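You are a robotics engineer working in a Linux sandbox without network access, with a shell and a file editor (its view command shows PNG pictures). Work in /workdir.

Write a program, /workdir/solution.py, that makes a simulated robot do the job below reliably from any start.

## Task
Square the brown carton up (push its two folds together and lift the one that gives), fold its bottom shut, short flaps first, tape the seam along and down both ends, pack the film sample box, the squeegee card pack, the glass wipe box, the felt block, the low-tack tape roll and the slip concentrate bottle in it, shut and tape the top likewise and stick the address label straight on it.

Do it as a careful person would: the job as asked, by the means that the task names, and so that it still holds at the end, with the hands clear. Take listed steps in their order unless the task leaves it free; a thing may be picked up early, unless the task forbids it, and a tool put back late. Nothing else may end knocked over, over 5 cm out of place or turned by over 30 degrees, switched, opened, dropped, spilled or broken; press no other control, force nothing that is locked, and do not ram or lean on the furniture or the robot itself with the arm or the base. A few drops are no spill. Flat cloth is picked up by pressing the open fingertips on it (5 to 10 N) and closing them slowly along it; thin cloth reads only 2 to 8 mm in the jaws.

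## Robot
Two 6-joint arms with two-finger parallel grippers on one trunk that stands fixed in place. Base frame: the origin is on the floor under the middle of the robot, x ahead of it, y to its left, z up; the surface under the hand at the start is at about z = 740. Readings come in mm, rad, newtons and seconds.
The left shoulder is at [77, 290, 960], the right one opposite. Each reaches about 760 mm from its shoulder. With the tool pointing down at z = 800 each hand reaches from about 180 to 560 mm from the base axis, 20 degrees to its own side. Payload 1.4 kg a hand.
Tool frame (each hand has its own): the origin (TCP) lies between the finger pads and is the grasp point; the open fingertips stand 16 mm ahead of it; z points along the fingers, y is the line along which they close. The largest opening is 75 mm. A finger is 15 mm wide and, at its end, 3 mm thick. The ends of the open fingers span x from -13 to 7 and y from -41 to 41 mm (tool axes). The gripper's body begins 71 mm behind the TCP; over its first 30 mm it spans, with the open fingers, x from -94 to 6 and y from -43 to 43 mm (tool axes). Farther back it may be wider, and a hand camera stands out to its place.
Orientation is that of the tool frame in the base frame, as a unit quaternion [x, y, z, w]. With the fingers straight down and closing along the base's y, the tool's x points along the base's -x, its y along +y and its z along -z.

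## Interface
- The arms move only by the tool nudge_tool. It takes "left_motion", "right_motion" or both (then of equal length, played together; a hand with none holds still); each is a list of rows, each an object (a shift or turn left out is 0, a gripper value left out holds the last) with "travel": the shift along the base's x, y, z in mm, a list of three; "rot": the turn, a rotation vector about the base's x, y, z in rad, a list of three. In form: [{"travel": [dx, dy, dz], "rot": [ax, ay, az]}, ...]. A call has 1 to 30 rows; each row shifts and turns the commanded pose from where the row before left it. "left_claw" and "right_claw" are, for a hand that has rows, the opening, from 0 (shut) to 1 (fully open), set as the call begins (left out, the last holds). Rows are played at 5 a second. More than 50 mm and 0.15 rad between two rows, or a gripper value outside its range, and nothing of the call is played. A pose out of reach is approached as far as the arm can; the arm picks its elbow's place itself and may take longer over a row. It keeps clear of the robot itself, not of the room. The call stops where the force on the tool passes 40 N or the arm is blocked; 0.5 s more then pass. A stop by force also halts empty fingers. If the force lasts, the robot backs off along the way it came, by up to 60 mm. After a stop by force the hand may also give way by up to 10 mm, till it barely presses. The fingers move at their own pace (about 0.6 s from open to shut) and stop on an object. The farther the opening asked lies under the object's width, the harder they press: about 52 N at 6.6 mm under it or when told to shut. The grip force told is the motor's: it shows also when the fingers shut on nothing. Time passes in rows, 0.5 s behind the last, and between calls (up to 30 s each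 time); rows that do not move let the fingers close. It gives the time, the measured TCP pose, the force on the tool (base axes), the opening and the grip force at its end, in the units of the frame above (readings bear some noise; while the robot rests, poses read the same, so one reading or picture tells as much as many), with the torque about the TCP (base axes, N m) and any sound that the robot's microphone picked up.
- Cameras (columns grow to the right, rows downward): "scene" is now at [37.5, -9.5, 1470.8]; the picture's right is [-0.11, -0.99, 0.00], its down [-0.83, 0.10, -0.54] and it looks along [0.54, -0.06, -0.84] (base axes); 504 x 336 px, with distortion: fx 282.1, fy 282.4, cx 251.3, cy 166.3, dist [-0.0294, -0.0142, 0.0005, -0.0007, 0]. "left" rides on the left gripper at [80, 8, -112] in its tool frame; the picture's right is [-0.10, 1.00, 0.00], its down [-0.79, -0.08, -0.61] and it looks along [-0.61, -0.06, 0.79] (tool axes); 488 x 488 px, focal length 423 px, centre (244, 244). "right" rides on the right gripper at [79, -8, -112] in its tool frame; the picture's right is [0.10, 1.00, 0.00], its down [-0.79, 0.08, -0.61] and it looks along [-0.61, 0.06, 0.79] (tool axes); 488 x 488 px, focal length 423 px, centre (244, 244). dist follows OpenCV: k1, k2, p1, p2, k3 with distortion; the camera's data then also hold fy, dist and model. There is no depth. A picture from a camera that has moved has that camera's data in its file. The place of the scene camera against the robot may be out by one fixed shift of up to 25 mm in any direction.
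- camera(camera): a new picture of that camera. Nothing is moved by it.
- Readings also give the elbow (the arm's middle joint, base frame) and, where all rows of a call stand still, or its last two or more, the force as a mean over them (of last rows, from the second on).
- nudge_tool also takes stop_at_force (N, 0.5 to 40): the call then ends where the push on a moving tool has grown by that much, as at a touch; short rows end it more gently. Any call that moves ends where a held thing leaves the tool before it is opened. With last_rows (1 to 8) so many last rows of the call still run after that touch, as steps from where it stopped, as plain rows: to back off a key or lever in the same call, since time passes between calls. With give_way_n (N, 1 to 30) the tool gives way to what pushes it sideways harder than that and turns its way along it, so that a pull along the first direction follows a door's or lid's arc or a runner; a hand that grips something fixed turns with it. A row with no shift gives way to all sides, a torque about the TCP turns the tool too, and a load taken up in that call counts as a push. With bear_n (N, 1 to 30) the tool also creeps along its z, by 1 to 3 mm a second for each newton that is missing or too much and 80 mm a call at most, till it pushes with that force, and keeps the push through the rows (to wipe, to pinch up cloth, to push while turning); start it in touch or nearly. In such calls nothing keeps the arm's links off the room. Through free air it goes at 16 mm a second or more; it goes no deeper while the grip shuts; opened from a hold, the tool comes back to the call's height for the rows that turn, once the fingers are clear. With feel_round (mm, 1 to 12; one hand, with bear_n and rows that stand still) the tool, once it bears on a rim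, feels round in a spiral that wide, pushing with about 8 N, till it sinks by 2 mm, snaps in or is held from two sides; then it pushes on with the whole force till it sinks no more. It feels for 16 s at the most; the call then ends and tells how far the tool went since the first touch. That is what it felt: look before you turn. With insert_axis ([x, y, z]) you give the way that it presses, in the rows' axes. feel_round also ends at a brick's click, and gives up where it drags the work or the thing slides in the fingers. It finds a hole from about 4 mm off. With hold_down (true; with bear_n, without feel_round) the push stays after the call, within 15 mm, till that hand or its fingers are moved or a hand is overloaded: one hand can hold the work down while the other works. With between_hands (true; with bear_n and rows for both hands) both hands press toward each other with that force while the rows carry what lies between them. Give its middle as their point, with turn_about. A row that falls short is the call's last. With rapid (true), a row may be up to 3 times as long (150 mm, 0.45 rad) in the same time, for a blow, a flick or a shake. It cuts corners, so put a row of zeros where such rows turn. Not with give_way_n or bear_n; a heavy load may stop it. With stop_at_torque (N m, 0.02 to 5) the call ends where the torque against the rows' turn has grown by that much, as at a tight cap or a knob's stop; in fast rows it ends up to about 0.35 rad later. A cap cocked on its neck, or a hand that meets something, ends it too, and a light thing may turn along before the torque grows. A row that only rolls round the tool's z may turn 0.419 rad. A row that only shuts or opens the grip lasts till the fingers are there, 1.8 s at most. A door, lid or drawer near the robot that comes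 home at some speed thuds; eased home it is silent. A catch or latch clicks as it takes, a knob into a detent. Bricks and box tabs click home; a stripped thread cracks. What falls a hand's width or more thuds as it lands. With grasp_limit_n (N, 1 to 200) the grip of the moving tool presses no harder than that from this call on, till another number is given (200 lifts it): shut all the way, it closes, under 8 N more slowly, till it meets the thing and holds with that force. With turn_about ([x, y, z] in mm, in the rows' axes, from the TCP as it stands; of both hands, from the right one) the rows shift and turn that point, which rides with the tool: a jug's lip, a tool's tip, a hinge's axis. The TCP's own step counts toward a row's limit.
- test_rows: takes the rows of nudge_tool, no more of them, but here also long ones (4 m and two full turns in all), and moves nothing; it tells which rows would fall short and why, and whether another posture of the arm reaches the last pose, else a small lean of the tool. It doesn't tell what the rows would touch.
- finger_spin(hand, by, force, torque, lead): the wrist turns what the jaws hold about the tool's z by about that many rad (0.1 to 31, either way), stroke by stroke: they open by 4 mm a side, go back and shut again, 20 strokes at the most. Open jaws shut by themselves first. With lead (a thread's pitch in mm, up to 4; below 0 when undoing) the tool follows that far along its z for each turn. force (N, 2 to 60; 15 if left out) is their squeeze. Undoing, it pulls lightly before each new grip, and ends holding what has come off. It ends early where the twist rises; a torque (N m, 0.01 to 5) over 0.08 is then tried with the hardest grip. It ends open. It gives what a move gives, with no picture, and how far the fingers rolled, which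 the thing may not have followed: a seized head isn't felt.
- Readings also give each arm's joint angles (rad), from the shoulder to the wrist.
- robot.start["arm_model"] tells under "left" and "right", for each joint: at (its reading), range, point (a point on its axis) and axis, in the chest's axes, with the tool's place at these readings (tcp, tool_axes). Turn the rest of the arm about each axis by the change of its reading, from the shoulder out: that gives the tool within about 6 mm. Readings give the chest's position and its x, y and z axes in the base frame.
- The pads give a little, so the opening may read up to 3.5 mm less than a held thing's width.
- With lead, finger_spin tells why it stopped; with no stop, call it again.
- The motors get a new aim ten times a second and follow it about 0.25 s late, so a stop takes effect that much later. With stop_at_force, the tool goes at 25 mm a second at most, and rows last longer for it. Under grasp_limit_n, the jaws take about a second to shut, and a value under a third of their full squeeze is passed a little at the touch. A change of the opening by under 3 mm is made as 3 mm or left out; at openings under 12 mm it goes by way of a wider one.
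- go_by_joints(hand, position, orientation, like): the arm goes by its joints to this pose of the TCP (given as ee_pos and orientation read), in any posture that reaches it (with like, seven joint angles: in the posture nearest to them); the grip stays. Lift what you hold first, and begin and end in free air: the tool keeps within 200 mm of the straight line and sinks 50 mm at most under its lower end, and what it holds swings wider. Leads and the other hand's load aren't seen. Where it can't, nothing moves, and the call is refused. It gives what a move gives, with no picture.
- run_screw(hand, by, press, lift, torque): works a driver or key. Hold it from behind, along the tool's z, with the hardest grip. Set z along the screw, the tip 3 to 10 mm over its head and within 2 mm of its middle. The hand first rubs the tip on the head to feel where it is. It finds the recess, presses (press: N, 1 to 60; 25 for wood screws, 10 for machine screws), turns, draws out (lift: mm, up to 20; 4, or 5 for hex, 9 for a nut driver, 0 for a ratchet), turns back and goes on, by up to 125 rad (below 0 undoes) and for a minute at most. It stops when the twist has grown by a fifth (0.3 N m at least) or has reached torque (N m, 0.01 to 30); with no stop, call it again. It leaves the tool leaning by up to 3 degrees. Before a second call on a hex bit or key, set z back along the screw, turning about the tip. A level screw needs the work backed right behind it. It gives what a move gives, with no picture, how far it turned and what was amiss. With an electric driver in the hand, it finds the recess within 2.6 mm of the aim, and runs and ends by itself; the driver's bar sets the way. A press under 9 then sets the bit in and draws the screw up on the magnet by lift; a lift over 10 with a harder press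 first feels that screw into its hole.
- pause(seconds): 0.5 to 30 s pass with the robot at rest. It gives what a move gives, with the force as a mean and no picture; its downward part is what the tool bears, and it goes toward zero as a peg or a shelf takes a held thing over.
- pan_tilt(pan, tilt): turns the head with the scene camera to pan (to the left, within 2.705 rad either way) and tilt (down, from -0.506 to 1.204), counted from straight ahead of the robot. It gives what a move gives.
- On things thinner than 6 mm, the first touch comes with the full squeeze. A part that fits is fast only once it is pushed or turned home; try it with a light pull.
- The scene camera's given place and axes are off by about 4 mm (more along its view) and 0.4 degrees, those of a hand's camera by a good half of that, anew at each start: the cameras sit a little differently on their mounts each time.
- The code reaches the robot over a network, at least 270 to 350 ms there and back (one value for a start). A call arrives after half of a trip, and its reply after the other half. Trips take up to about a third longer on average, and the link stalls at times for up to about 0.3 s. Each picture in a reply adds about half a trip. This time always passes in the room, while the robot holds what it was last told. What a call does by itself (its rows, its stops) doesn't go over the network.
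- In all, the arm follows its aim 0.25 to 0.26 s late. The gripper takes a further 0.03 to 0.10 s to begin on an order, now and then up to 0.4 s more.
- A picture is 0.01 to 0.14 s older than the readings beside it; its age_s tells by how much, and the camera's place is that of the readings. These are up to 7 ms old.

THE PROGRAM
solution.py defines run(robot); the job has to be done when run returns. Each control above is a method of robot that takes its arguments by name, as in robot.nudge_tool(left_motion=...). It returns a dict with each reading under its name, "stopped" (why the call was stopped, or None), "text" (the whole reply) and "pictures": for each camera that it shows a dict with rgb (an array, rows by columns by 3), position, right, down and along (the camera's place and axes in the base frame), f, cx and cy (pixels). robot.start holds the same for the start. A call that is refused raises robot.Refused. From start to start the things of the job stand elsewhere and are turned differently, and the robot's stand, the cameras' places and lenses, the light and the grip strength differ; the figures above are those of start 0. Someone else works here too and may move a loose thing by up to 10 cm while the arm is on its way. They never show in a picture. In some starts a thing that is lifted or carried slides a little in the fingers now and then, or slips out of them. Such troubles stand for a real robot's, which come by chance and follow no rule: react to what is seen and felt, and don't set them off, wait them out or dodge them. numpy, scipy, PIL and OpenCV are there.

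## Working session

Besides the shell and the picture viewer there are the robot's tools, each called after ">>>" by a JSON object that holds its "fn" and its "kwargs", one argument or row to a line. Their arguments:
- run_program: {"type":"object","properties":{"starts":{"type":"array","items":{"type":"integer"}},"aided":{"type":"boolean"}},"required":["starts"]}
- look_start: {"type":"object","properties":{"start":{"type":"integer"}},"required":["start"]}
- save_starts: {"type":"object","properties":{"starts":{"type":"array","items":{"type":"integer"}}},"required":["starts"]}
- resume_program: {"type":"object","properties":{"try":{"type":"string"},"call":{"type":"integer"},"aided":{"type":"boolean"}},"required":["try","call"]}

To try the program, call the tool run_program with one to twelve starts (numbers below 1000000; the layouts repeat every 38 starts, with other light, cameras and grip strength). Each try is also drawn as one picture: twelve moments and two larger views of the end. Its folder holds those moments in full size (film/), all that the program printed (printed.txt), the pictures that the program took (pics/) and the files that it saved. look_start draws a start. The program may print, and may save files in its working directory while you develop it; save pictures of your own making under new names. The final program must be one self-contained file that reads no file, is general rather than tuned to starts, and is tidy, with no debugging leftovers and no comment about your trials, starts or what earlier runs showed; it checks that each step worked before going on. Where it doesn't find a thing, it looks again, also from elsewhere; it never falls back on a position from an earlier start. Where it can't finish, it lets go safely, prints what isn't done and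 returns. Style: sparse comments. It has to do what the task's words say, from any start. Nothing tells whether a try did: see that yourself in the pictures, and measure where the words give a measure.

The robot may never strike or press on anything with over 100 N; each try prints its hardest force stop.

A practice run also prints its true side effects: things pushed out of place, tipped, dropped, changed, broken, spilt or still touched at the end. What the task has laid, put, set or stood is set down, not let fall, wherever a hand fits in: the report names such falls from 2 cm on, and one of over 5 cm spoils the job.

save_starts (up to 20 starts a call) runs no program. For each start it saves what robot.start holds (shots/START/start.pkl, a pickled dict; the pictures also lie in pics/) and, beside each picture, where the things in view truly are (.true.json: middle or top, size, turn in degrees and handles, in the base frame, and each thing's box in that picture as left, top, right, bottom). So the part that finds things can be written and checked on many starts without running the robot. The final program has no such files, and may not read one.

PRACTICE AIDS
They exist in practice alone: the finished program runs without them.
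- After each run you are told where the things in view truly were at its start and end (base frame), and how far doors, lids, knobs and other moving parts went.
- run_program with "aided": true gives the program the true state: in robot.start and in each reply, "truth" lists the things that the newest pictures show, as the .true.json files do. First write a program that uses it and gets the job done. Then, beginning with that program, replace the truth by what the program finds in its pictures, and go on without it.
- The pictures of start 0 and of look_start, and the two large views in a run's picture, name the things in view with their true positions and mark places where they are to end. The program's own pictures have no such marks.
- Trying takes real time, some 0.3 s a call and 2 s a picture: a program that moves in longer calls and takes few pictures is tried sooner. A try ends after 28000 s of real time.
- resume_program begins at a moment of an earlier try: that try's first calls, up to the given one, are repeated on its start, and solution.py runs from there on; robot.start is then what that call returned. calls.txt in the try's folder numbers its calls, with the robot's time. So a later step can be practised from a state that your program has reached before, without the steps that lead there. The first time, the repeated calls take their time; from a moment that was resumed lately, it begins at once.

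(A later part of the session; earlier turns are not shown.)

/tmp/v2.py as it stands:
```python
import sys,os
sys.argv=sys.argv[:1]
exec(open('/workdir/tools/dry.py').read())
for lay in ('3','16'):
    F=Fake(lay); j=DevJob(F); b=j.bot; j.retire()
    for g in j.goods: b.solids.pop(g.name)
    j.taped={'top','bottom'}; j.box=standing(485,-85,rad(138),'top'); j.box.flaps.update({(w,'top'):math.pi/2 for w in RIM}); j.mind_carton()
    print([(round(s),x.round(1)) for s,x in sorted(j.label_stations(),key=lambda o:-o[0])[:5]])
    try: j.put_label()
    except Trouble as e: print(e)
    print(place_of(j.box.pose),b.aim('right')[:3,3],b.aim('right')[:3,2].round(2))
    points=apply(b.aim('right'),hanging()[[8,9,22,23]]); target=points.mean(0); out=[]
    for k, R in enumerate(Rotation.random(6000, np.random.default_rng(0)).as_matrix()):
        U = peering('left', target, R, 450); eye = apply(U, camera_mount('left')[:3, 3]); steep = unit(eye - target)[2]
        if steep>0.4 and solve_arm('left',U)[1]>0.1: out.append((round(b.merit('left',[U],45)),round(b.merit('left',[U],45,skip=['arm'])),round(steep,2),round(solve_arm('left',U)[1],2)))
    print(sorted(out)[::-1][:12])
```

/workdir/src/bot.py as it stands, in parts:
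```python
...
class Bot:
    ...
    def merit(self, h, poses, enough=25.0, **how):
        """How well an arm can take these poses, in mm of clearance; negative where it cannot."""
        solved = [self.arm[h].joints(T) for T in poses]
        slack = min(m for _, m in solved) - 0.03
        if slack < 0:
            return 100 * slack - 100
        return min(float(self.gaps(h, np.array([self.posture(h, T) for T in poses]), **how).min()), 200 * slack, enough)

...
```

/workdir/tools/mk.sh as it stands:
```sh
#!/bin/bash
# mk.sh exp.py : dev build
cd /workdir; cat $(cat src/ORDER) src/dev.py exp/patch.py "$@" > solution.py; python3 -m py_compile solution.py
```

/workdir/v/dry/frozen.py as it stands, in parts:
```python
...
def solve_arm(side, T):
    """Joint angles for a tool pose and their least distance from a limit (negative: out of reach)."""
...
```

```bash
cd /workdir; cat src/job.py src/plan.py
```

```text
# ---------------------------------------------------------------- the job

class Job(Looking, Planning, Squaring, Folding, Taping, Turning, Packing, Labelling):
    def __init__(self, robot):
        self.bot = Bot(robot)
        self.scene_error = np.zeros(6)
        self.goods, self.gun_grip = all_goods(), WORK_GRIP
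        self.box = self.gun = self.gun_home = self.label = self.bounds = None
        self.taped, self.done, self.doubts = set(), [], []
        self.tried, self.attempt = collections.Counter(), 0

    def retire(self):
        b = self.bot
        away = {h: self.aside(h) for h in SIDES if norm(b.aim(h)[:3, 3] - self.aside(h)[:3, 3]) > 40}
        if away:
            self.together(**away)
            for h in away:
                b.rebase(h)

    def stirred(self, by=7.0):
        """Look whether the carton has been moved."""
        before = self.box.moved(self.box.pose)
        if not self.survey():
            self.take_stock()
            return True
        if abs(twist(inv(before.pose) @ self.box.pose) * (1, 1, 1, 120, 120, 120)).max() > by:
            return True
        self.box.__dict__.update(before.__dict__)
        self.mind_carton()
        return False

    def begin(self):
        b = self.bot
        b.solids['unknown'] = [block(np.eye(4), (200, -800, 700), (900, 800, 815))]
        b.solids['poster'] = [block(np.eye(4), (600, -450, TABLE), (950, 450, 1010))]
        b.last = b.robot.pan_tilt(pan=0.0, tilt=1.0)
        b.travel(left=self.aside('left'), right=self.aside('right'), claw={'left': 75, 'right': 75})
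        view = self.look('scene')
        self.bounds = table_bounds(view)
        b.solids['poster'] = spot_poster(view, self.bounds) or b.solids['poster']
        self.find_flat()
        self.calibrate()
        for name in self.take_stock():
            self.seek(name, vec(450, -400 if name in ('gun', 'label') else 250))
        del b.solids['unknown']

    def upper_end(self):
        return next((end for end in END if END[end] * self.box.pose[2, 2] > 0.7), None)

    def square_up(self):
        squeezes = itertools.chain((23, 27), itertools.repeat(30))
        for _ in range(12):
            shear = deg(self.box.shear)
            if shear > 79:
                return
            if shear > 26:
                self.set_square(140)
                continue
            if shear < 10 and norm(self.flat_change(self.flat_goal) * (1, 1, 150)) > 20:
                self.flat_goal = self.flat_spot()
            if shear < 10 and norm(self.flat_change(self.flat_goal) * (1, 1, 150)) > 20:
                self.slide_flat(self.flat_goal)
            else:
                self.open_flat(next(squeezes) if shear < 10 else 14)
        raise Trouble('the carton does not stay square')

    def set_up(self, end, spot):
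        """Get the carton to stand on a spot with one end up."""
        for _ in range(8):
            if self.upper_end() == end:
                return
            if self.upper_end():
                self.lay_down()
            else:
                self.stand_up(end, spot)
        raise Trouble('could not stand the carton up')

    def bring(self, spot, within=20):
        for _ in range(4):
            change = spot - place_of(self.box.pose)
            change[2] = wrap(change[2], math.pi)
            if norm(change * (1, 1, 200)) < within:
                return
            self.move_box(shifted(turned(self.box.pose, EZ, change[2]), (*change[:2], 0)))

    def shut(self, end):
        """Fold the short flaps, then the long ones, so far that they stay in that order."""
        box = self.box
        for _ in range(14):
            self.inspect()
            self.ck('shut ' + end) #DEV
            angle = {wall: deg(box.flaps[wall, end]) for wall in RIM}
            braced = self.taped or max(angle[wall] for wall in SHORT) > 35
            self.bring(self.tape_spot, 35 if braced else 90)
            near, far = sorted(SHORT, key=lambda w: -box.crease(w, end)[1, 3])
            first, second = sorted(LONG, key=lambda w: box.crease(w, end)[0, 3])
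            if min(angle[first], angle[second]) > 35:
                return
            if angle[first] < 35 and angle[far] < 35:
                self.fold_short(far, end, 2)
            elif angle[first] < 35 and angle[far] < 72:
                self.break_crease(far, end, 30 if end == 'top' else 36, 22, 15)
            elif angle[first] < 35 and angle[near] < 35:
                self.fold_short(near, end, 5)
            else:
                self.fold_long(end, near, first, second)
        raise Trouble('the %s flaps do not stay folded' % end)

    def seal(self, end):
        if not self.attempt or self.tape_shown(end)[0] <= 0.4:
            self.shut(end)
        self.bring(self.tape_spot, 25)
        self.take_gun()
        self.ck('gun ' + end) #DEV
        self.tape(end)
        self.lay_gun(self.gun, self.gun_grip)
        along, down = self.tape_shown(end)
        if along < 0.9 or down < 25:
            raise Trouble('the tape does not lie along the whole seam and down the end')
        self.taped.add(end)
        self.mind_carton()

    def steps(self):
        yield 'look round', self.begin
        yield 'plan the work', self.choose_spots
        yield 'make room', self.clear_table
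        yield 'square the carton up', self.square_up
        yield 'stand it bottom up', lambda: self.set_up('bottom', self.tape_spot)
        yield 'fold and tape the bottom', lambda: self.seal('bottom')
        yield 'turn it over', lambda: self.set_up('top', self.pack_spot)
        for good in self.goods:
            yield good.name, lambda good=good: self.pack(good)
        yield 'move it to be taped', lambda: self.bring(self.tape_spot)
        yield 'fold and tape the top', lambda: self.seal('top')
        yield 'put the tape gun back', self.return_gun
        yield 'address label', self.put_label
        yield 'clear the hands', self.retire

    def back_off(self, h):
        b, T = self.bot, self.bot.aim(h)
        outward = unit((T[:3, 3] - self.box.pose[:3, 3]) * (1, 1, 0)) if self.box else -EX
        ways = [shifted(T, up * EZ - back * T[:3, 2] + out * outward) for up, back, out in ((45, 25, 0), (60, 0, 0), (15, 50, 0), (25, 0, 45), (0, 0, 0))]
        b.move(**{h: max(ways, key=lambda U: b.merit(h, [U]) + b.merit(h, [blend(T, U, 0.3)]))}, speed=70)

    def hands_off(self):
        """Stop pushing, back off a little and set down whatever is held."""
        b = self.bot
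        with contextlib.suppress(Trouble):
            b.move(**{h: b.at(h) if b.merit(h, [b.at(h)]) > -100 else b.aim(h) for h in SIDES}, press={h: np.zeros(3) for h in SIDES}, least=4)
        for h, arm in b.arm.items():
            arm.contact = TIP
            with contextlib.suppress(Trouble):
                self.back_off(h)
            if arm.taken:
                T, opening = arm.taken
                with contextlib.suppress(Trouble):
                    b.travel(**{h: shifted(T, 40 * EZ)}, speed=160)
                with contextlib.suppress(Trouble):
                    b.move(**{h: [shifted(T, 40 * EZ), T]}, speed=50)
                arm.release()
                b.move(claw={h: opening}, rest=2)
                self.back_off(h)

    def recover(self):
        self.hands_off()
        self.take_stock() if self.done else self.retire()

    def work(self):
        """Do the steps in turn, each in several attempts if need be; gives the names of those not done."""
        for name, step in self.steps():
            if name in self.done: continue #DEV
            for self.attempt in range(6):
                try:
                    if self.attempt:
                        self.recover()
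                    step()
                except Exception as why:
                    print('%s: %s' % (name, why))
                    self.troubled(name, why, self.attempt) #DEV
                else:
                    self.done.append(name)
                    self.tried.clear()
                    self.ck(name) #DEV
                    break
            if name not in self.done:
                    self.hands_off()
                    self.retire()
                break
            if name == self.until: break #DEV
        return [name for name, _ in self.steps() if name not in self.done]


# ---------------------------------------------------------------- laying out the work

def standing(x, y, yaw, end):
    """The square carton on the table with one end up; with the top up its bottom is shut."""
    box = Carton(level(x, y, yaw) @ pose(R=rot(EY, math.pi * (end == 'bottom'))), math.pi / 2)
    box.flaps.update({(wall, 'bottom'): math.pi / 2 * (end == 'top') for wall in RIM})
    return box.settled()


def lazy_best(rough, exact):
    """The best of (bound, item) options by a costly score that never exceeds the bound."""
    best = (-1e3, None)
    for bound, item in sorted(rough, key=lambda o: -o[0])[:60]:
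        if bound > best[0]:
            best = max(best, (exact(bound, item), item), key=rating)
    return best


class Planning:
    @contextlib.contextmanager
    def supposing(self, box, without=(), gun=False):
        """Plan as if the carton stood elsewhere and the named things were gone, or the gun in the hand."""
        b, arm = self.bot, self.bot.arm['right']
        kept = self.box, b.solids, arm.holds
        self.box, arm.holds = box, gun_balls(WORK_GRIP) if gun else arm.holds
        b.solids = {**{name: group for name, group in b.solids.items() if name not in without}, 'carton': box.solids()}
        try:
            yield
        finally:
            self.box, b.solids, arm.holds = kept

    def on_table(self, points):
        return min((points[:, :2] - np.maximum(self.bounds[0], (200, -900))).min(), (self.bounds[1] - points[:, :2]).min()) - 10

    def standing_room(self, box, overhang):
        points = beads(box.solids(), 50)[:, :3]
        fixed = [solid for name in ('poster', 'feeder') for solid in self.bot.solids.get(name, [])]
        return min(distances(points, fixed).min() - 25, self.on_table(points) + overhang, 25)

    def choose_spots(self):
        """Choose where the carton is to stand for folding and taping, and where for packing."""
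        b, loose = self.bot, ['gun'] + [good.name for good in self.goods]

        def toll(spot):
            return 0.07 * norm((spot - (425, -85, rad(138))) * (1, 1, 250))

        def roughly(spot):
            with self.supposing(standing(*spot, 'top'), loose, gun=True):
                room = b.merit('right', self.tape_path(self.seam('top')), skip=['arm', 'carton'], opening=22)
                return min(room, self.standing_room(self.box, 40), 18) - toll(spot), spot

        def thoroughly(bound, spot):
            with self.supposing(standing(*spot, 'top'), loose, gun=True):
                S = self.seam('top')
                room = min(max(way[0] for way in self.side_hold(S)) + 8, b.merit('left', [self.seam_hold(S, 80)], skip=['arm', 'carton']))
            with self.supposing(standing(*spot, 'top'), loose):
                for wall in SHORT if room > -10 else []:
                    room = min(room, max(way[0] for way in self.soles(wall, 'top', SIDES, [0])) + 14)
            return min(bound, room - toll(spot))
        spots = [vec(x, y, rad(a)) for x in range(405, 526, 20) for y in range(-145, 40, 20) for a in (126, 132, 138, 144, 151)]
        self.tape_spot, = self.choose([lazy_best(map(roughly, spots), thoroughly)], 'tape the carton here', -15)

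        def packing():
            for reach, bearing in itertools.product((413, 435, 455), np.radians(range(-44, -14, 3))):
                spot = vec(60 + reach * math.cos(bearing), 300 + reach * math.sin(bearing), bearing + math.pi)
                room = min(self.standing_room(standing(*spot, 'top'), 75), 15)
                yield room - 0.3 * abs(deg(bearing) + 39) - 0.15 * max(0, spot[1] + 430 - self.bounds[1, 1]) - 0.05 * (reach - 413), spot
        self.pack_spot, = self.choose(packing(), 'pack the carton here', -40)
        self.flat_goal = self.flat_spot(loose[1:])
        print('   spots', self.flat_goal * (1, 1, 57.3), self.tape_spot * (1, 1, 57.3), self.pack_spot * (1, 1, 57.3)) #DEV

    def work_zone(self):
        """Balls that fill the room which the carton and the hands have yet to sweep."""
        boxes, stations, balls = [standing(*self.pack_spot, 'top')], [self.tape_spot], []
        if self.box.shear < rad(70):
            here, F = place_of(self.box.pose), self.ground(lying(*self.flat_goal).pose)
            boxes += [lying(*(here + t * self.flat_change(self.flat_goal))) for t in np.linspace(0, 1, 5)] + [lying_on(F, a) for a in (90, 140)]
            stations.append(F[:3, 3])
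            for h, T in (('left', prop(8, 25)), ('left', prop(8, 40)), ('left', shifted(prop(8, 40), (-35, 0, 12))), ('right', raiser(16, 2))):
                balls.append(placed(F @ T, hand_balls(h, 0)))
        if 'top' not in self.done and self.upper_end() != 'top':
            boxes += [standing(*(self.tape_spot + t * (self.pack_spot - self.tape_spot)), 'top') for t in (0.3, 0.6)]
            balls.append([(*spot[:2], TABLE + 50, 160) for spot in np.linspace(stations[0], stations[-1], 4)])
        return np.concatenate(balls + [beads(box.solids(), 30) for box in boxes])

    def off_work(self, solids):
        return (distances(self.zone[:, :3], solids) - self.zone[:, 3]).min() - 12

    def within_reach(self, good):
        """Whether the left hand could get at a good with the carton standing ready to be packed, and no worse than now."""
        with self.without_goods():
            graspable = self.best_grip(good)[0] > -4
            with self.supposing(standing(*self.pack_spot, 'top')):
                return self.best_grip(good)[0] > -3 or not graspable and any(way[0] > -1 for way in self.drags(good))

    def clear_table(self):
        """Move those goods aside that lie in the carton's way, or that the left hand could not get at later."""
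        failed, fine = collections.Counter(), set()
        for _ in range(24):
            self.zone, amiss = self.work_zone(), []
            for good in self.waiting():
                if failed[good.name] < 3 and good.pose.tobytes() not in fine:
                    if self.off_work([good.solid()]) > 0 and self.within_reach(good):
                        fine.add(good.pose.tobytes())
                    else:
                        amiss.append((min(self.best_grip(good)[0], 0) + 0.02 * good.pose[1, 3] - 100 * failed[good.name], good))
            if not amiss:
                return
            good = max(amiss, key=rating)[1]
            print('   clearing', good.name, good.pose[:2, 3]) #DEV
            try:
                if failed[good.name] == 1:
                    self.drag(good, aside=True)
                else:
                    self.shift_good(good)
            except Trouble as why:
                print('   clearing failed:', why) #DEV
                self.hands_off()
                self.take_stock()
                failed[good.name] += 1
```

```bash
cd /workdir; cat src/bot.py
```

```text
# ---------------------------------------------------------------- motion

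class Trouble(Exception):
    pass


TIP = vec(0, 0, 16)
STIFFNESS = vec(80, 80, 80, 10, 10, 10)
LAG = np.radians([0.25, 0.6, 0.55, 0.35, 0.5, 0.4])
PLAY = np.radians([0.16, 0.04, 0.02, 0.04, 0.04, 0.05])
FLEX = np.radians([0.0, -0.05, -0.03, -0.66, -0.95, -0.1])
# An arm's errors: joint zeros, extra flex of four joints, the shift and turn of its foot, and those of its camera.
SKEW_USUAL = np.r_[np.radians([0, 0.3, -0.15]), np.zeros(9), -1.7, 0, rad(-0.88), np.zeros(7)]
SKEW_SPREAD = np.r_[np.radians([0.4, 0.4, 0.35, 2.6, 1.3, 2.4, 0.015, 0.04, 0.15, 0.2]),
                    8, 2.5, 2, np.radians([0.2, 0.35, 0.25]), 1.6, 1.3, 4.5, np.radians([0.15, 0.1, 0.15])]


def small(x):
    return pose(x[:3], Rotation.from_rotvec(x[3:6]).as_matrix())


def twist(T):
    return np.r_[T[:3, 3], rotvec(T)]


def joint_axes(side, q):
    s = SIGN[side]
    shoulder, elbow, wrist, palm, T = arm_points(side, q)
    t = vec(s * math.sin(q[0]), math.cos(q[0]), 0)
    axes = np.array([-s * EZ, t, t, t, s * unit(cross(palm - wrist, t)), -s * T[:3, 2]])
    return np.array([vec(60, s * 300, 960), shoulder, elbow, wrist, palm, palm]), axes, T


def torques(side, q, point, force):
    """Joint torques (N m) made by a force at a point."""
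    origins, axes, _ = joint_axes(side, q)
    return (cross(point - origins, force) * axes).sum(1) / 1000


def own_weight(side, q):
    shoulder, elbow, wrist, palm, T = arm_points(side, q)
    origins, axes, _ = joint_axes(side, q)
    total = np.zeros(6)
    for count, mass, point in ((2, 1.2, (shoulder + elbow) / 2), (3, 1.0, (elbow + wrist) / 2), (4, 0.45, wrist),
                               (5, 0.4, palm), (6, 0.7, apply(T, (-38, 0, -95)))):
        total[:count] += (cross(point - origins, -9.81e-3 * mass * EZ) * axes).sum(1)[:count]
    return total


class Arm:
    """One arm: what it was told, and how its true pose differs from its readings."""

    def __init__(self, side, reading):
        self.side = side
        self.skew = SKEW_USUAL
        self.sent = reading
        self.way = np.zeros(6)
        self.trim = np.zeros(6)
        self.load = (0.0, np.zeros(3))
        self.press, self.contact = np.zeros(3), TIP
        self.opening, self.holds, self.taken = 75.0, np.zeros((0, 4)), None
        self.aim = self.true(reading)

    def grasp(self, weight, centre, holds, opening):
        """Note a thing as held, with the pose and opening at which it can be set down again."""
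        self.load, self.holds, self.taken = (weight, centre), holds, (self.aim, opening)

    def release(self):
        self.load, self.holds, self.taken = (0.0, np.zeros(3)), np.zeros((0, 4)), None

    def balls(self, Q, opening=None, skip=()):
        hand = hand_balls(self.side, self.opening if opening is None else opening, 'fingers' not in skip)
        return arm_balls(self.side, Q, hand if 'load' in skip else np.r_[hand, self.holds])

    def carried(self, q):
        """Joint torques from the thing in the hand and from the push that is asked for."""
        weight, centre = self.load
        if not weight and not self.press.any():
            return np.zeros(6)
        T = arm_points(self.side, q)[4]
        return torques(self.side, q, apply(T, centre), -weight * EZ) + torques(self.side, q, apply(T, self.contact), -self.press)

    def bent(self, q, skew, way):
        flex = FLEX + np.r_[0, skew[6:10], 0]
        return skew[:6] - flex * (own_weight(self.side, q) + self.carried(q)) - PLAY * way

    def mount(self, skew):
        foot = pose((60, SIGN[self.side] * 300, 960))
        return foot @ small(skew[10:16]) @ inv(foot)

    def true(self, reading, skew=None, way=None):
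        skew, way = self.skew if skew is None else skew, self.way if way is None else way
        q = solve_arm(self.side, reading)[0]
        bent = arm_points(self.side, q + self.bent(q, skew, way))[4]
        return self.mount(skew) @ bent @ inv(arm_points(self.side, q)[4]) @ reading

    def joints(self, T):
        """Motor angles that bring the tool truly to T, and their distance from the limits."""
        q, margin = solve_arm(self.side, inv(self.mount(self.skew)) @ T)
        reach = min(q[2] - FORE_BEND - 0.15, margin if q[2] <= FORE_BEND + 1e-6 else 9)
        q = q - self.bent(q, self.skew, self.way)
        return q, float(min((q - LOW).min(), (HIGH - q).min(), reach))

    def reached(self, q):
        return self.true(arm_points(self.side, q)[4])

    def order(self, T, press):
        """The pose to command next, with friction and load allowed for."""
        step = self.joints(T)[0] - self.joints(self.aim)[0]
        self.way = np.clip(self.way + step / rad(0.15), -1, 1)
        self.trim = self.trim * np.exp(-abs(step) / 0.12)
        self.aim, self.press = T, press
        q = self.joints(T)[0]
        lead = np.clip(self.carried(q) / STIFFNESS, -0.43, 0.43)
        if press.any():
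            lead *= min(1, 112 / (1 + norm(arm_points(self.side, q - lead)[4][:3, 3] - arm_points(self.side, q)[4][:3, 3])))
        q = q + LAG * self.way + self.trim - lead
        self.sent = arm_points(self.side, np.clip(q, LOW + 0.012, HIGH - 0.012))[4]
        return self.sent


class Bot:
    """Both arms, moved in true base coordinates."""

    def __init__(self, robot):
        self.robot = robot
        self.last = robot.start
        self.arm = {h: Arm(h, self.reading(h)) for h in SIDES}
        self.solids, self.shroud = {}, []
        self.heard, self.most_rows = '', 26

    def reading(self, h):
        return pose(self.last[h + '_ee_pos'], Rotation.from_quat(self.last[h + '_orientation']).as_matrix())

    def at(self, h):
        return self.arm[h].true(self.reading(h))

    def aim(self, h):
        return self.arm[h].aim

    def width(self, h):
        return self.last[h + '_width']

    def error(self, h):
        return self.at(h)[:3, 3] - self.aim(h)[:3, 3]

    def push(self, h):
        """The outer force on the tool, from how far the joints stand off their aims."""
        arm = self.arm[h]
        q = solve_arm(h, self.reading(h))[0]
        off = (q - solve_arm(h, arm.sent)[0] + LAG * arm.way) * STIFFNESS - arm.carried(q)
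        point = apply(self.at(h), arm.contact)
        J = np.column_stack([torques(h, q, point, e) for e in np.eye(3)])
        noise = LAG * STIFFNESS
        return np.linalg.lstsq(J / noise[:, None], off / noise, rcond=None)[0] - arm.press

    def move(self, left=None, right=None, speed=180.0, spin=0.6, claw=None, rest=0, press=None, least=1, **options):
        """Play lists of poses, both hands in step; returns why it stopped early, or None."""
        paths = {h: [p] if isinstance(p, np.ndarray) else list(p) for h, p in zip(SIDES, (left, right)) if p is not None}
        for h in [*(claw or {}), *(press or {})]:
            paths.setdefault(h, [self.aim(h)])
        tracks = {h: [self.aim(h)] for h in paths}
        for k in range(max(len(p) for p in paths.values())):
            ends = {h: (tracks[h][-1], p[min(k, len(p) - 1)]) for h, p in paths.items()}
            n = max(max(norm(b[:3, 3] - a[:3, 3]) / speed, norm(rotvec(b @ inv(a))) / spin) for a, b in ends.values())
            n = max(1, math.ceil(5 * n - 1e-6), least)
            for h, (a, b) in ends.items():
                tracks[h] += [blend(a, b, (i + 1) / n) for i in range(n)]
        for h, t in tracks.items():
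            t += [t[-1]] * rest
            worst = min((self.arm[h].joints(T) for T in t), key=lambda a: a[1])
            if worst[1] < -0.01: print('  !! margin', h, round(worst[1], 2), [round(float(a), 2) for a in worst[0]]) #DEV
        count = len(next(iter(tracks.values()))) - 1
        chunk = math.ceil(count / math.ceil(count / self.most_rows))
        rise = np.minimum(np.arange(count + 1) / (count - rest), 1)[:, None]
        for h in tracks:
            now = self.arm[h].press
            tracks[h] = list(zip(tracks[h], now + rise * (np.asarray((press or {}).get(h, now)) - now)))
        for i in range(0, count, chunk):
            stop = self.play({h: t[i:i + chunk + 1] for h, t in tracks.items()}, claw or {}, options)
            if stop:
                return stop
        return None

    def play(self, tracks, claw, options):
        orders = {h: [self.arm[h].sent] + [self.arm[h].order(*step) for step in t[1:]] for h, t in tracks.items()}
        options = {'grasp_limit_n': 200, **options} if claw else options
        while len(next(iter(orders.values()))) > 1:
            fine = {h: o[:1] for h, o in orders.items()}
            for k in range(len(next(iter(orders.values()))) - 1):
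                n = max(max(norm(o[k + 1][:3, 3] - o[k][:3, 3]) / 49.5, norm(rotvec(o[k + 1] @ inv(o[k]))) / 0.149) for o in orders.values())
                n = max(1, math.ceil(n))
                for h, o in orders.items():
                    fine[h] += [blend(o[k], o[k + 1], (i + 1) / n) for i in range(n)]
            call = {h + '_motion': [{'travel': (B[:3, 3] - A[:3, 3]).tolist(), 'rot': rotvec(B @ inv(A)).tolist()}
                                    for A, B in zip(o[:30], o[1:31])] for h, o in fine.items()}
            call.update({h + '_claw': float(np.clip(w / 75.0, 0, 1)) for h, w in claw.items()})
            try:
                self.last = self.robot.nudge_tool(**call, **options)
            except self.robot.Refused as why:
                self.pause(0.5)
                self.last = {**self.last, 'stopped': 'refused: %s' % why}
            for h, w in claw.items():
                self.arm[h].opening = max(w, min(self.width(h), self.arm[h].opening))
            self.heard += ' '.join(re.findall(r'heard: ([^\n]*)', self.last['text']))
            self.log(tracks) #DEV
            stop = self.last['stopped'] or ('out of reach' if 'out of reach' in self.last['text'] else None)
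            if not stop and any(norm(self.push(h)) > 18 + norm(self.last[h + '_contact_force']) for h in SIDES):
                stop = 'the push gave way'
            if not stop:
                orders = {h: o[30:] for h, o in fine.items()}
            elif 'left the tool' in stop:
                lost = [h for h in tracks if self.arm[h].taken and OTHER[h] + ' hand' not in stop]
                if lost:
                    self.arm[lost[0]].release()
                    for h in tracks:
                        self.resync(h)
                    raise Trouble('a thing slipped out of the %s hand' % lost[0])
                row = int(re.search(r'row (\d+)', stop)[1])
                orders = {h: [self.reading(h)] + o[min(row, len(o) - 1):] for h, o in fine.items()}
            else:
                for h in SIDES if re.search('blocked|gave way', stop) else tracks:
                    self.resync(h)
                return stop
        return None

    def pause(self, seconds):
        self.last = self.robot.pause(seconds=seconds)

    def resync(self, h):
        arm = self.arm[h]
        arm.sent, arm.way, arm.trim, arm.press = self.reading(h), np.zeros(6), np.zeros(6), np.zeros(3)
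        arm.aim = self.at(h)

    def rebase(self, h):
        """In free air: if the hand is not where it was sent, take its orders to have been those that led to where it is."""
        arm = self.arm[h]
        if norm(self.error(h)) > 6:
            print('   rebase', h, self.error(h)) #DEV
            arm.aim, arm.trim = self.at(h), np.zeros(6)
            arm.order(arm.aim, np.zeros(3))

    def settle(self, *hands, within=1.5, tries=3):
        """In free air: trim the orders till the hands are where they were sent."""
        for _ in range(tries):
            off = [h for h in hands if norm(self.error(h)) > within]
            if not off:
                break
            for h in off:
                arm = self.arm[h]
                arm.trim = np.clip(arm.trim + 0.8 * (arm.joints(arm.aim)[0] - solve_arm(h, self.reading(h))[0]), -0.15, 0.15)
            self.move(**{h: self.aim(h) for h in off})

    def posture(self, h, T=None):
        return solve_arm(h, self.aim(h) if T is None else T)[0]

    def gaps(self, h, Q, skip=(), other=None, opening=None, instead=None):
        """Least distance of an arm from the room and from the other arm, for each posture."""
        mine = centres, radii = self.arm[h].balls(Q, opening, skip)
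        solids = [s for name, group in {**self.solids, **(instead or {})}.items() if name not in skip for s in group]
        gap = (distances(centres, solids) - radii).min(1)
        gap = np.minimum(gap, (distances(centres[:, 2:], BODY) - radii[2:]).min(1) - 5)
        gap = np.minimum(gap, ball_gaps((centres[:, :2], radii[:2]), (centres[:, 9:], radii[9:])))
        if 'table' not in skip:
            gap = np.minimum(gap, (centres[..., 2] - radii).min(1) - TABLE)
        if 'arm' not in skip:
            gap = np.minimum(gap, ball_gaps(mine, self.arm[OTHER[h]].balls(self.posture(OTHER[h]) if other is None else other)) - 5)
        return gap

    def merit(self, h, poses, enough=25.0, **how):
        """How well an arm can take these poses, in mm of clearance; negative where it cannot."""
        solved = [self.arm[h].joints(T) for T in poses]
        slack = min(m for _, m in solved) - 0.03
        if slack < 0:
            return 100 * slack - 100
        return min(float(self.gaps(h, np.array([self.posture(h, T) for T in poses]), **how).min()), 200 * slack, enough)

    def reachable(self, h, T):
        """The pose drawn towards the arm's foot as far as is needed to reach it."""
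        poses = [shifted(T, k * unit(foot(h) - T[:3, 3]) * (1, 1, 0)) for k in range(0, 140, 10)]
        return next((U for U in poses if self.arm[h].joints(U)[1] > 0.03), T)

    def travel(self, left=None, right=None, claw=None, speed=240.0):
        """Go to poses through free air, round whatever is known to stand in the way."""
        goals = {h: T for h, T in zip(SIDES, (left, right)) if T is not None}
        claw = claw or {}
        ends = {h: (self.posture(h), self.posture(h, T)) for h, T in goals.items()}

        def test(h, other, clear):
            opening = max(self.arm[h].opening, claw.get(h, 0))

            def room(Q):
                centres, radii = self.arm[h].balls(Q, opening)
                return np.array([self.gaps(h, Q, other=other, opening=opening), (distances(centres, self.shroud) - radii).min(1) + 15])
            (a, b), need = ends[h], room(np.array(ends[h])).T[..., None] - 1
            limit = min(0.12, *[(np.minimum(q - LOW, HIGH - q)).min() - 1e-3 for q in ends[h]])

            def free(Q):
                least = np.minimum(*[k + 0.2 * np.linalg.norm((Q - q) * REACH, axis=1) for k, q in zip(need, (a, b))])
                inside = (np.minimum(Q - LOW, HIGH - Q).min(1) > limit) & (Q[:, 2] > min(0.5, a[2], b[2]) - 1e-3)
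                return inside & (room(Q) > np.minimum(clear, least)).all(0)
            return free
        for clear, order in itertools.product((28, 10, 0), itertools.permutations(goals)):
            ways, other = {}, None
            for h in order:
                blocked = self.gaps(h, ends[h][1], skip=[*self.solids, 'table'], other=other)[0] < -3
                ways[h] = None if blocked else find_way(*ends[h], test(h, other, clear))
                other = ends[h][1]
            if all(ways.values()):
                break
        else:
            raise Trouble('no free way for the %s arm' % ' and '.join(goals))
        paths = {h: self.rows_along(h, ways[h], goals[h], speed) for h in order}
        moves = [{h: path} for h, path in paths.items()]
        if len(paths) == 2:
            n = max(map(len, paths.values()))
            both = {h: p + p[-1:] * (n - len(p)) for h, p in paths.items()}
            gaps = ball_gaps(*[self.arm[h].balls(np.array([self.posture(h, T) for T in p])) for h, p in both.items()])
            if gaps.min() > min(50.0, gaps[0] - 1, gaps[-1] - 1):
                moves = [both]
        for move in moves:
            stop = self.move(**move, claw={h: w for h, w in claw.items() if h in move}, speed=245, spin=0.745)
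            if stop:
                raise Trouble('an arm was stopped on its way: ' + stop)

    def rows_along(self, h, way, goal, speed):
        """Poses a row apart along a joint-space path, easing off at its corners."""
        poses = []
        for a, b in zip(way, way[1:]):
            Ts = [arm_points(h, q)[4] for q in np.linspace(a, b, 9)]
            n = 8 * max(max(norm(B[:3, 3] - A[:3, 3]), 300 * norm(rotvec(B @ inv(A)))) for A, B in zip(Ts, Ts[1:])) / (0.17 * speed)
            steps = np.linspace(0, 1, math.ceil(n + 1e-6) + 1)[1:]
            poses += [arm_points(h, a + (b - a) * t)[4] for t in steps]
        return poses[:-1] + [goal]
```

```bash
cd /workdir; export OMP_NUM_THREADS=1; tools/e <<'E'
sub('label',"for x in (410, 440, 470) for y","for x in (410, 440, 470, 500) for y")
sub('sight',"if steep > 0.55 and solve_arm(h, T)[1] > 0.15:","if steep > 0.48 and solve_arm(h, T)[1] > 0.12:")
sub('sight',"""room = b.merit(h, [T], 45) - 25
                    yield min(room, sight, 15) + 15 * steep - 8 * farther if room > 0 else -100, k, T""",
"""room = b.merit(h, [T], 45) - 25
                    yield min(room, sight, 15) + 15 * steep - 8 * farther - 10 * (steep < 0.55) if room > -8 else -100, k, T""")
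E
time python3 /tmp/v2.py
```

```text
[(13, array([500. , -70. ,   2.6])), (13, array([500. , -40. ,   2.6])), (12, array([500. , -70. ,   2.8])), (12, array([500. , -40. ,   2.8])), (12, array([500. , -10. ,   2.6]))]
   choose label the carton [13.1]
   clasps [(18, [0.0, -0.71, 0.71], 45), (-5, [0.31, -0.84, 0.44], 35)]
   clasps [(18, [0.0, -0.71, 0.71], 45), (-123, [0.0, -0.84, 0.54], 45)]
   clasps [(17, [0.0, -0.72, 0.69], 65), (18, [0.0, 0.71, 0.71], 45)]
   choose move the carton [26.7]
   choose take the label [23.2, 36]
   choose lay the label [19.3]
   choose look from close by [11.6, 3346]
   choose press the label on [22.5, 'right', 180, 25]
   label at [ 0. 29.  0.] 0.0
[500.  -70.    2.6] [ 522.9 -116.7  907.5] [ 0.4 -0.2 -0.9]
[(45, 45, np.float64(0.86), 0.37), (45, 45, np.float64(0.82), 0.37), (45, 45, np.float64(0.8), 0.49), (45, 45, np.float64(0.77), 0.45), (45, 45, np.float64(0.77), 0.36), (45, 45, np.float64(0.77), 0.31), (45, 45, np.float64(0.75), 0.69), (45, 45, np.float64(0.74), 0.7), (45, 45, np.float64(0.72), 0.45), (45, 45, np.float64(0.71), 0.78), (45, 45, np.float64(0.71), 0.7), (45, 45, np.float64(0.71), 0.44)]
[(17, array([500. , -70. ,   2.6])), (16, array([500. , -40. ,   2.6])), (16, array([500. , -70. ,   2.8])), (16, array([500. , -40. ,   2.8])), (16, array([500. , -10. ,   2.6]))]
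   choose label the carton [16.9]
   clasps [(18, [0.0, -0.71, 0.71], 45), (-105, [-0.25, -0.68, 0.69], 65)]
   clasps [(18, [0.0, -0.71, 0.71], 45), (-123, [0.0, -0.84, 0.54], 45)]
   clasps [(17, [0.0, -0.72, 0.69], 65), (18, [0.0, 0.71, 0.71], 45)]
   choose move the carton [26.7]
   choose take the label [25.0, 30]
   choose lay the label [19.3]
   choose look from close by [11.6, 3346]
   choose press the label on [22.5, 'right', 180, 25]
   label at [ 0. 29.  0.] 0.0
[500.  -70.    2.6] [ 522.9 -116.7  907.5] [ 0.4 -0.2 -0.9]
[(45, 45, np.float64(0.86), 0.37), (45, 45, np.float64(0.82), 0.37), (45, 45, np.float64(0.8), 0.49), (45, 45, np.float64(0.77), 0.45), (45, 45, np.float64(0.77), 0.36), (45, 45, np.float64(0.77), 0.31), (45, 45, np.float64(0.75), 0.69), (45, 45, np.float64(0.74), 0.7), (45, 45, np.float64(0.72), 0.45), (45, 45, np.float64(0.71), 0.78), (45, 45, np.float64(0.71), 0.7), (45, 45, np.float64(0.71), 0.44)]
real	0m15.431s
user	0m15.078s
sys	0m0.071s
```

```bash
cd /workdir; cp -r src bak/src_ctx15; tools/mk.sh exp/full.py; cat exp/full.py; grep -n MAXTRY src/dev.py
```

```text
UNTIL=None
def run(robot):
    j=DevJob(robot); j.until=getattr(robot,'until',None) if j.fake else UNTIL
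    if j.done: patch(j)
    try:
        left=j.work()
        if not j.fake: builtins.print('left:',left[:2]); after(j)
    except Exception as e:
        if j.fake: raise
        builtins.print('FAILED after', j.done[-1:], repr(e)[:100])
225:        if attempt >= MAXTRY[0]: raise RuntimeError('too many')
226:MAXTRY = [3]
```

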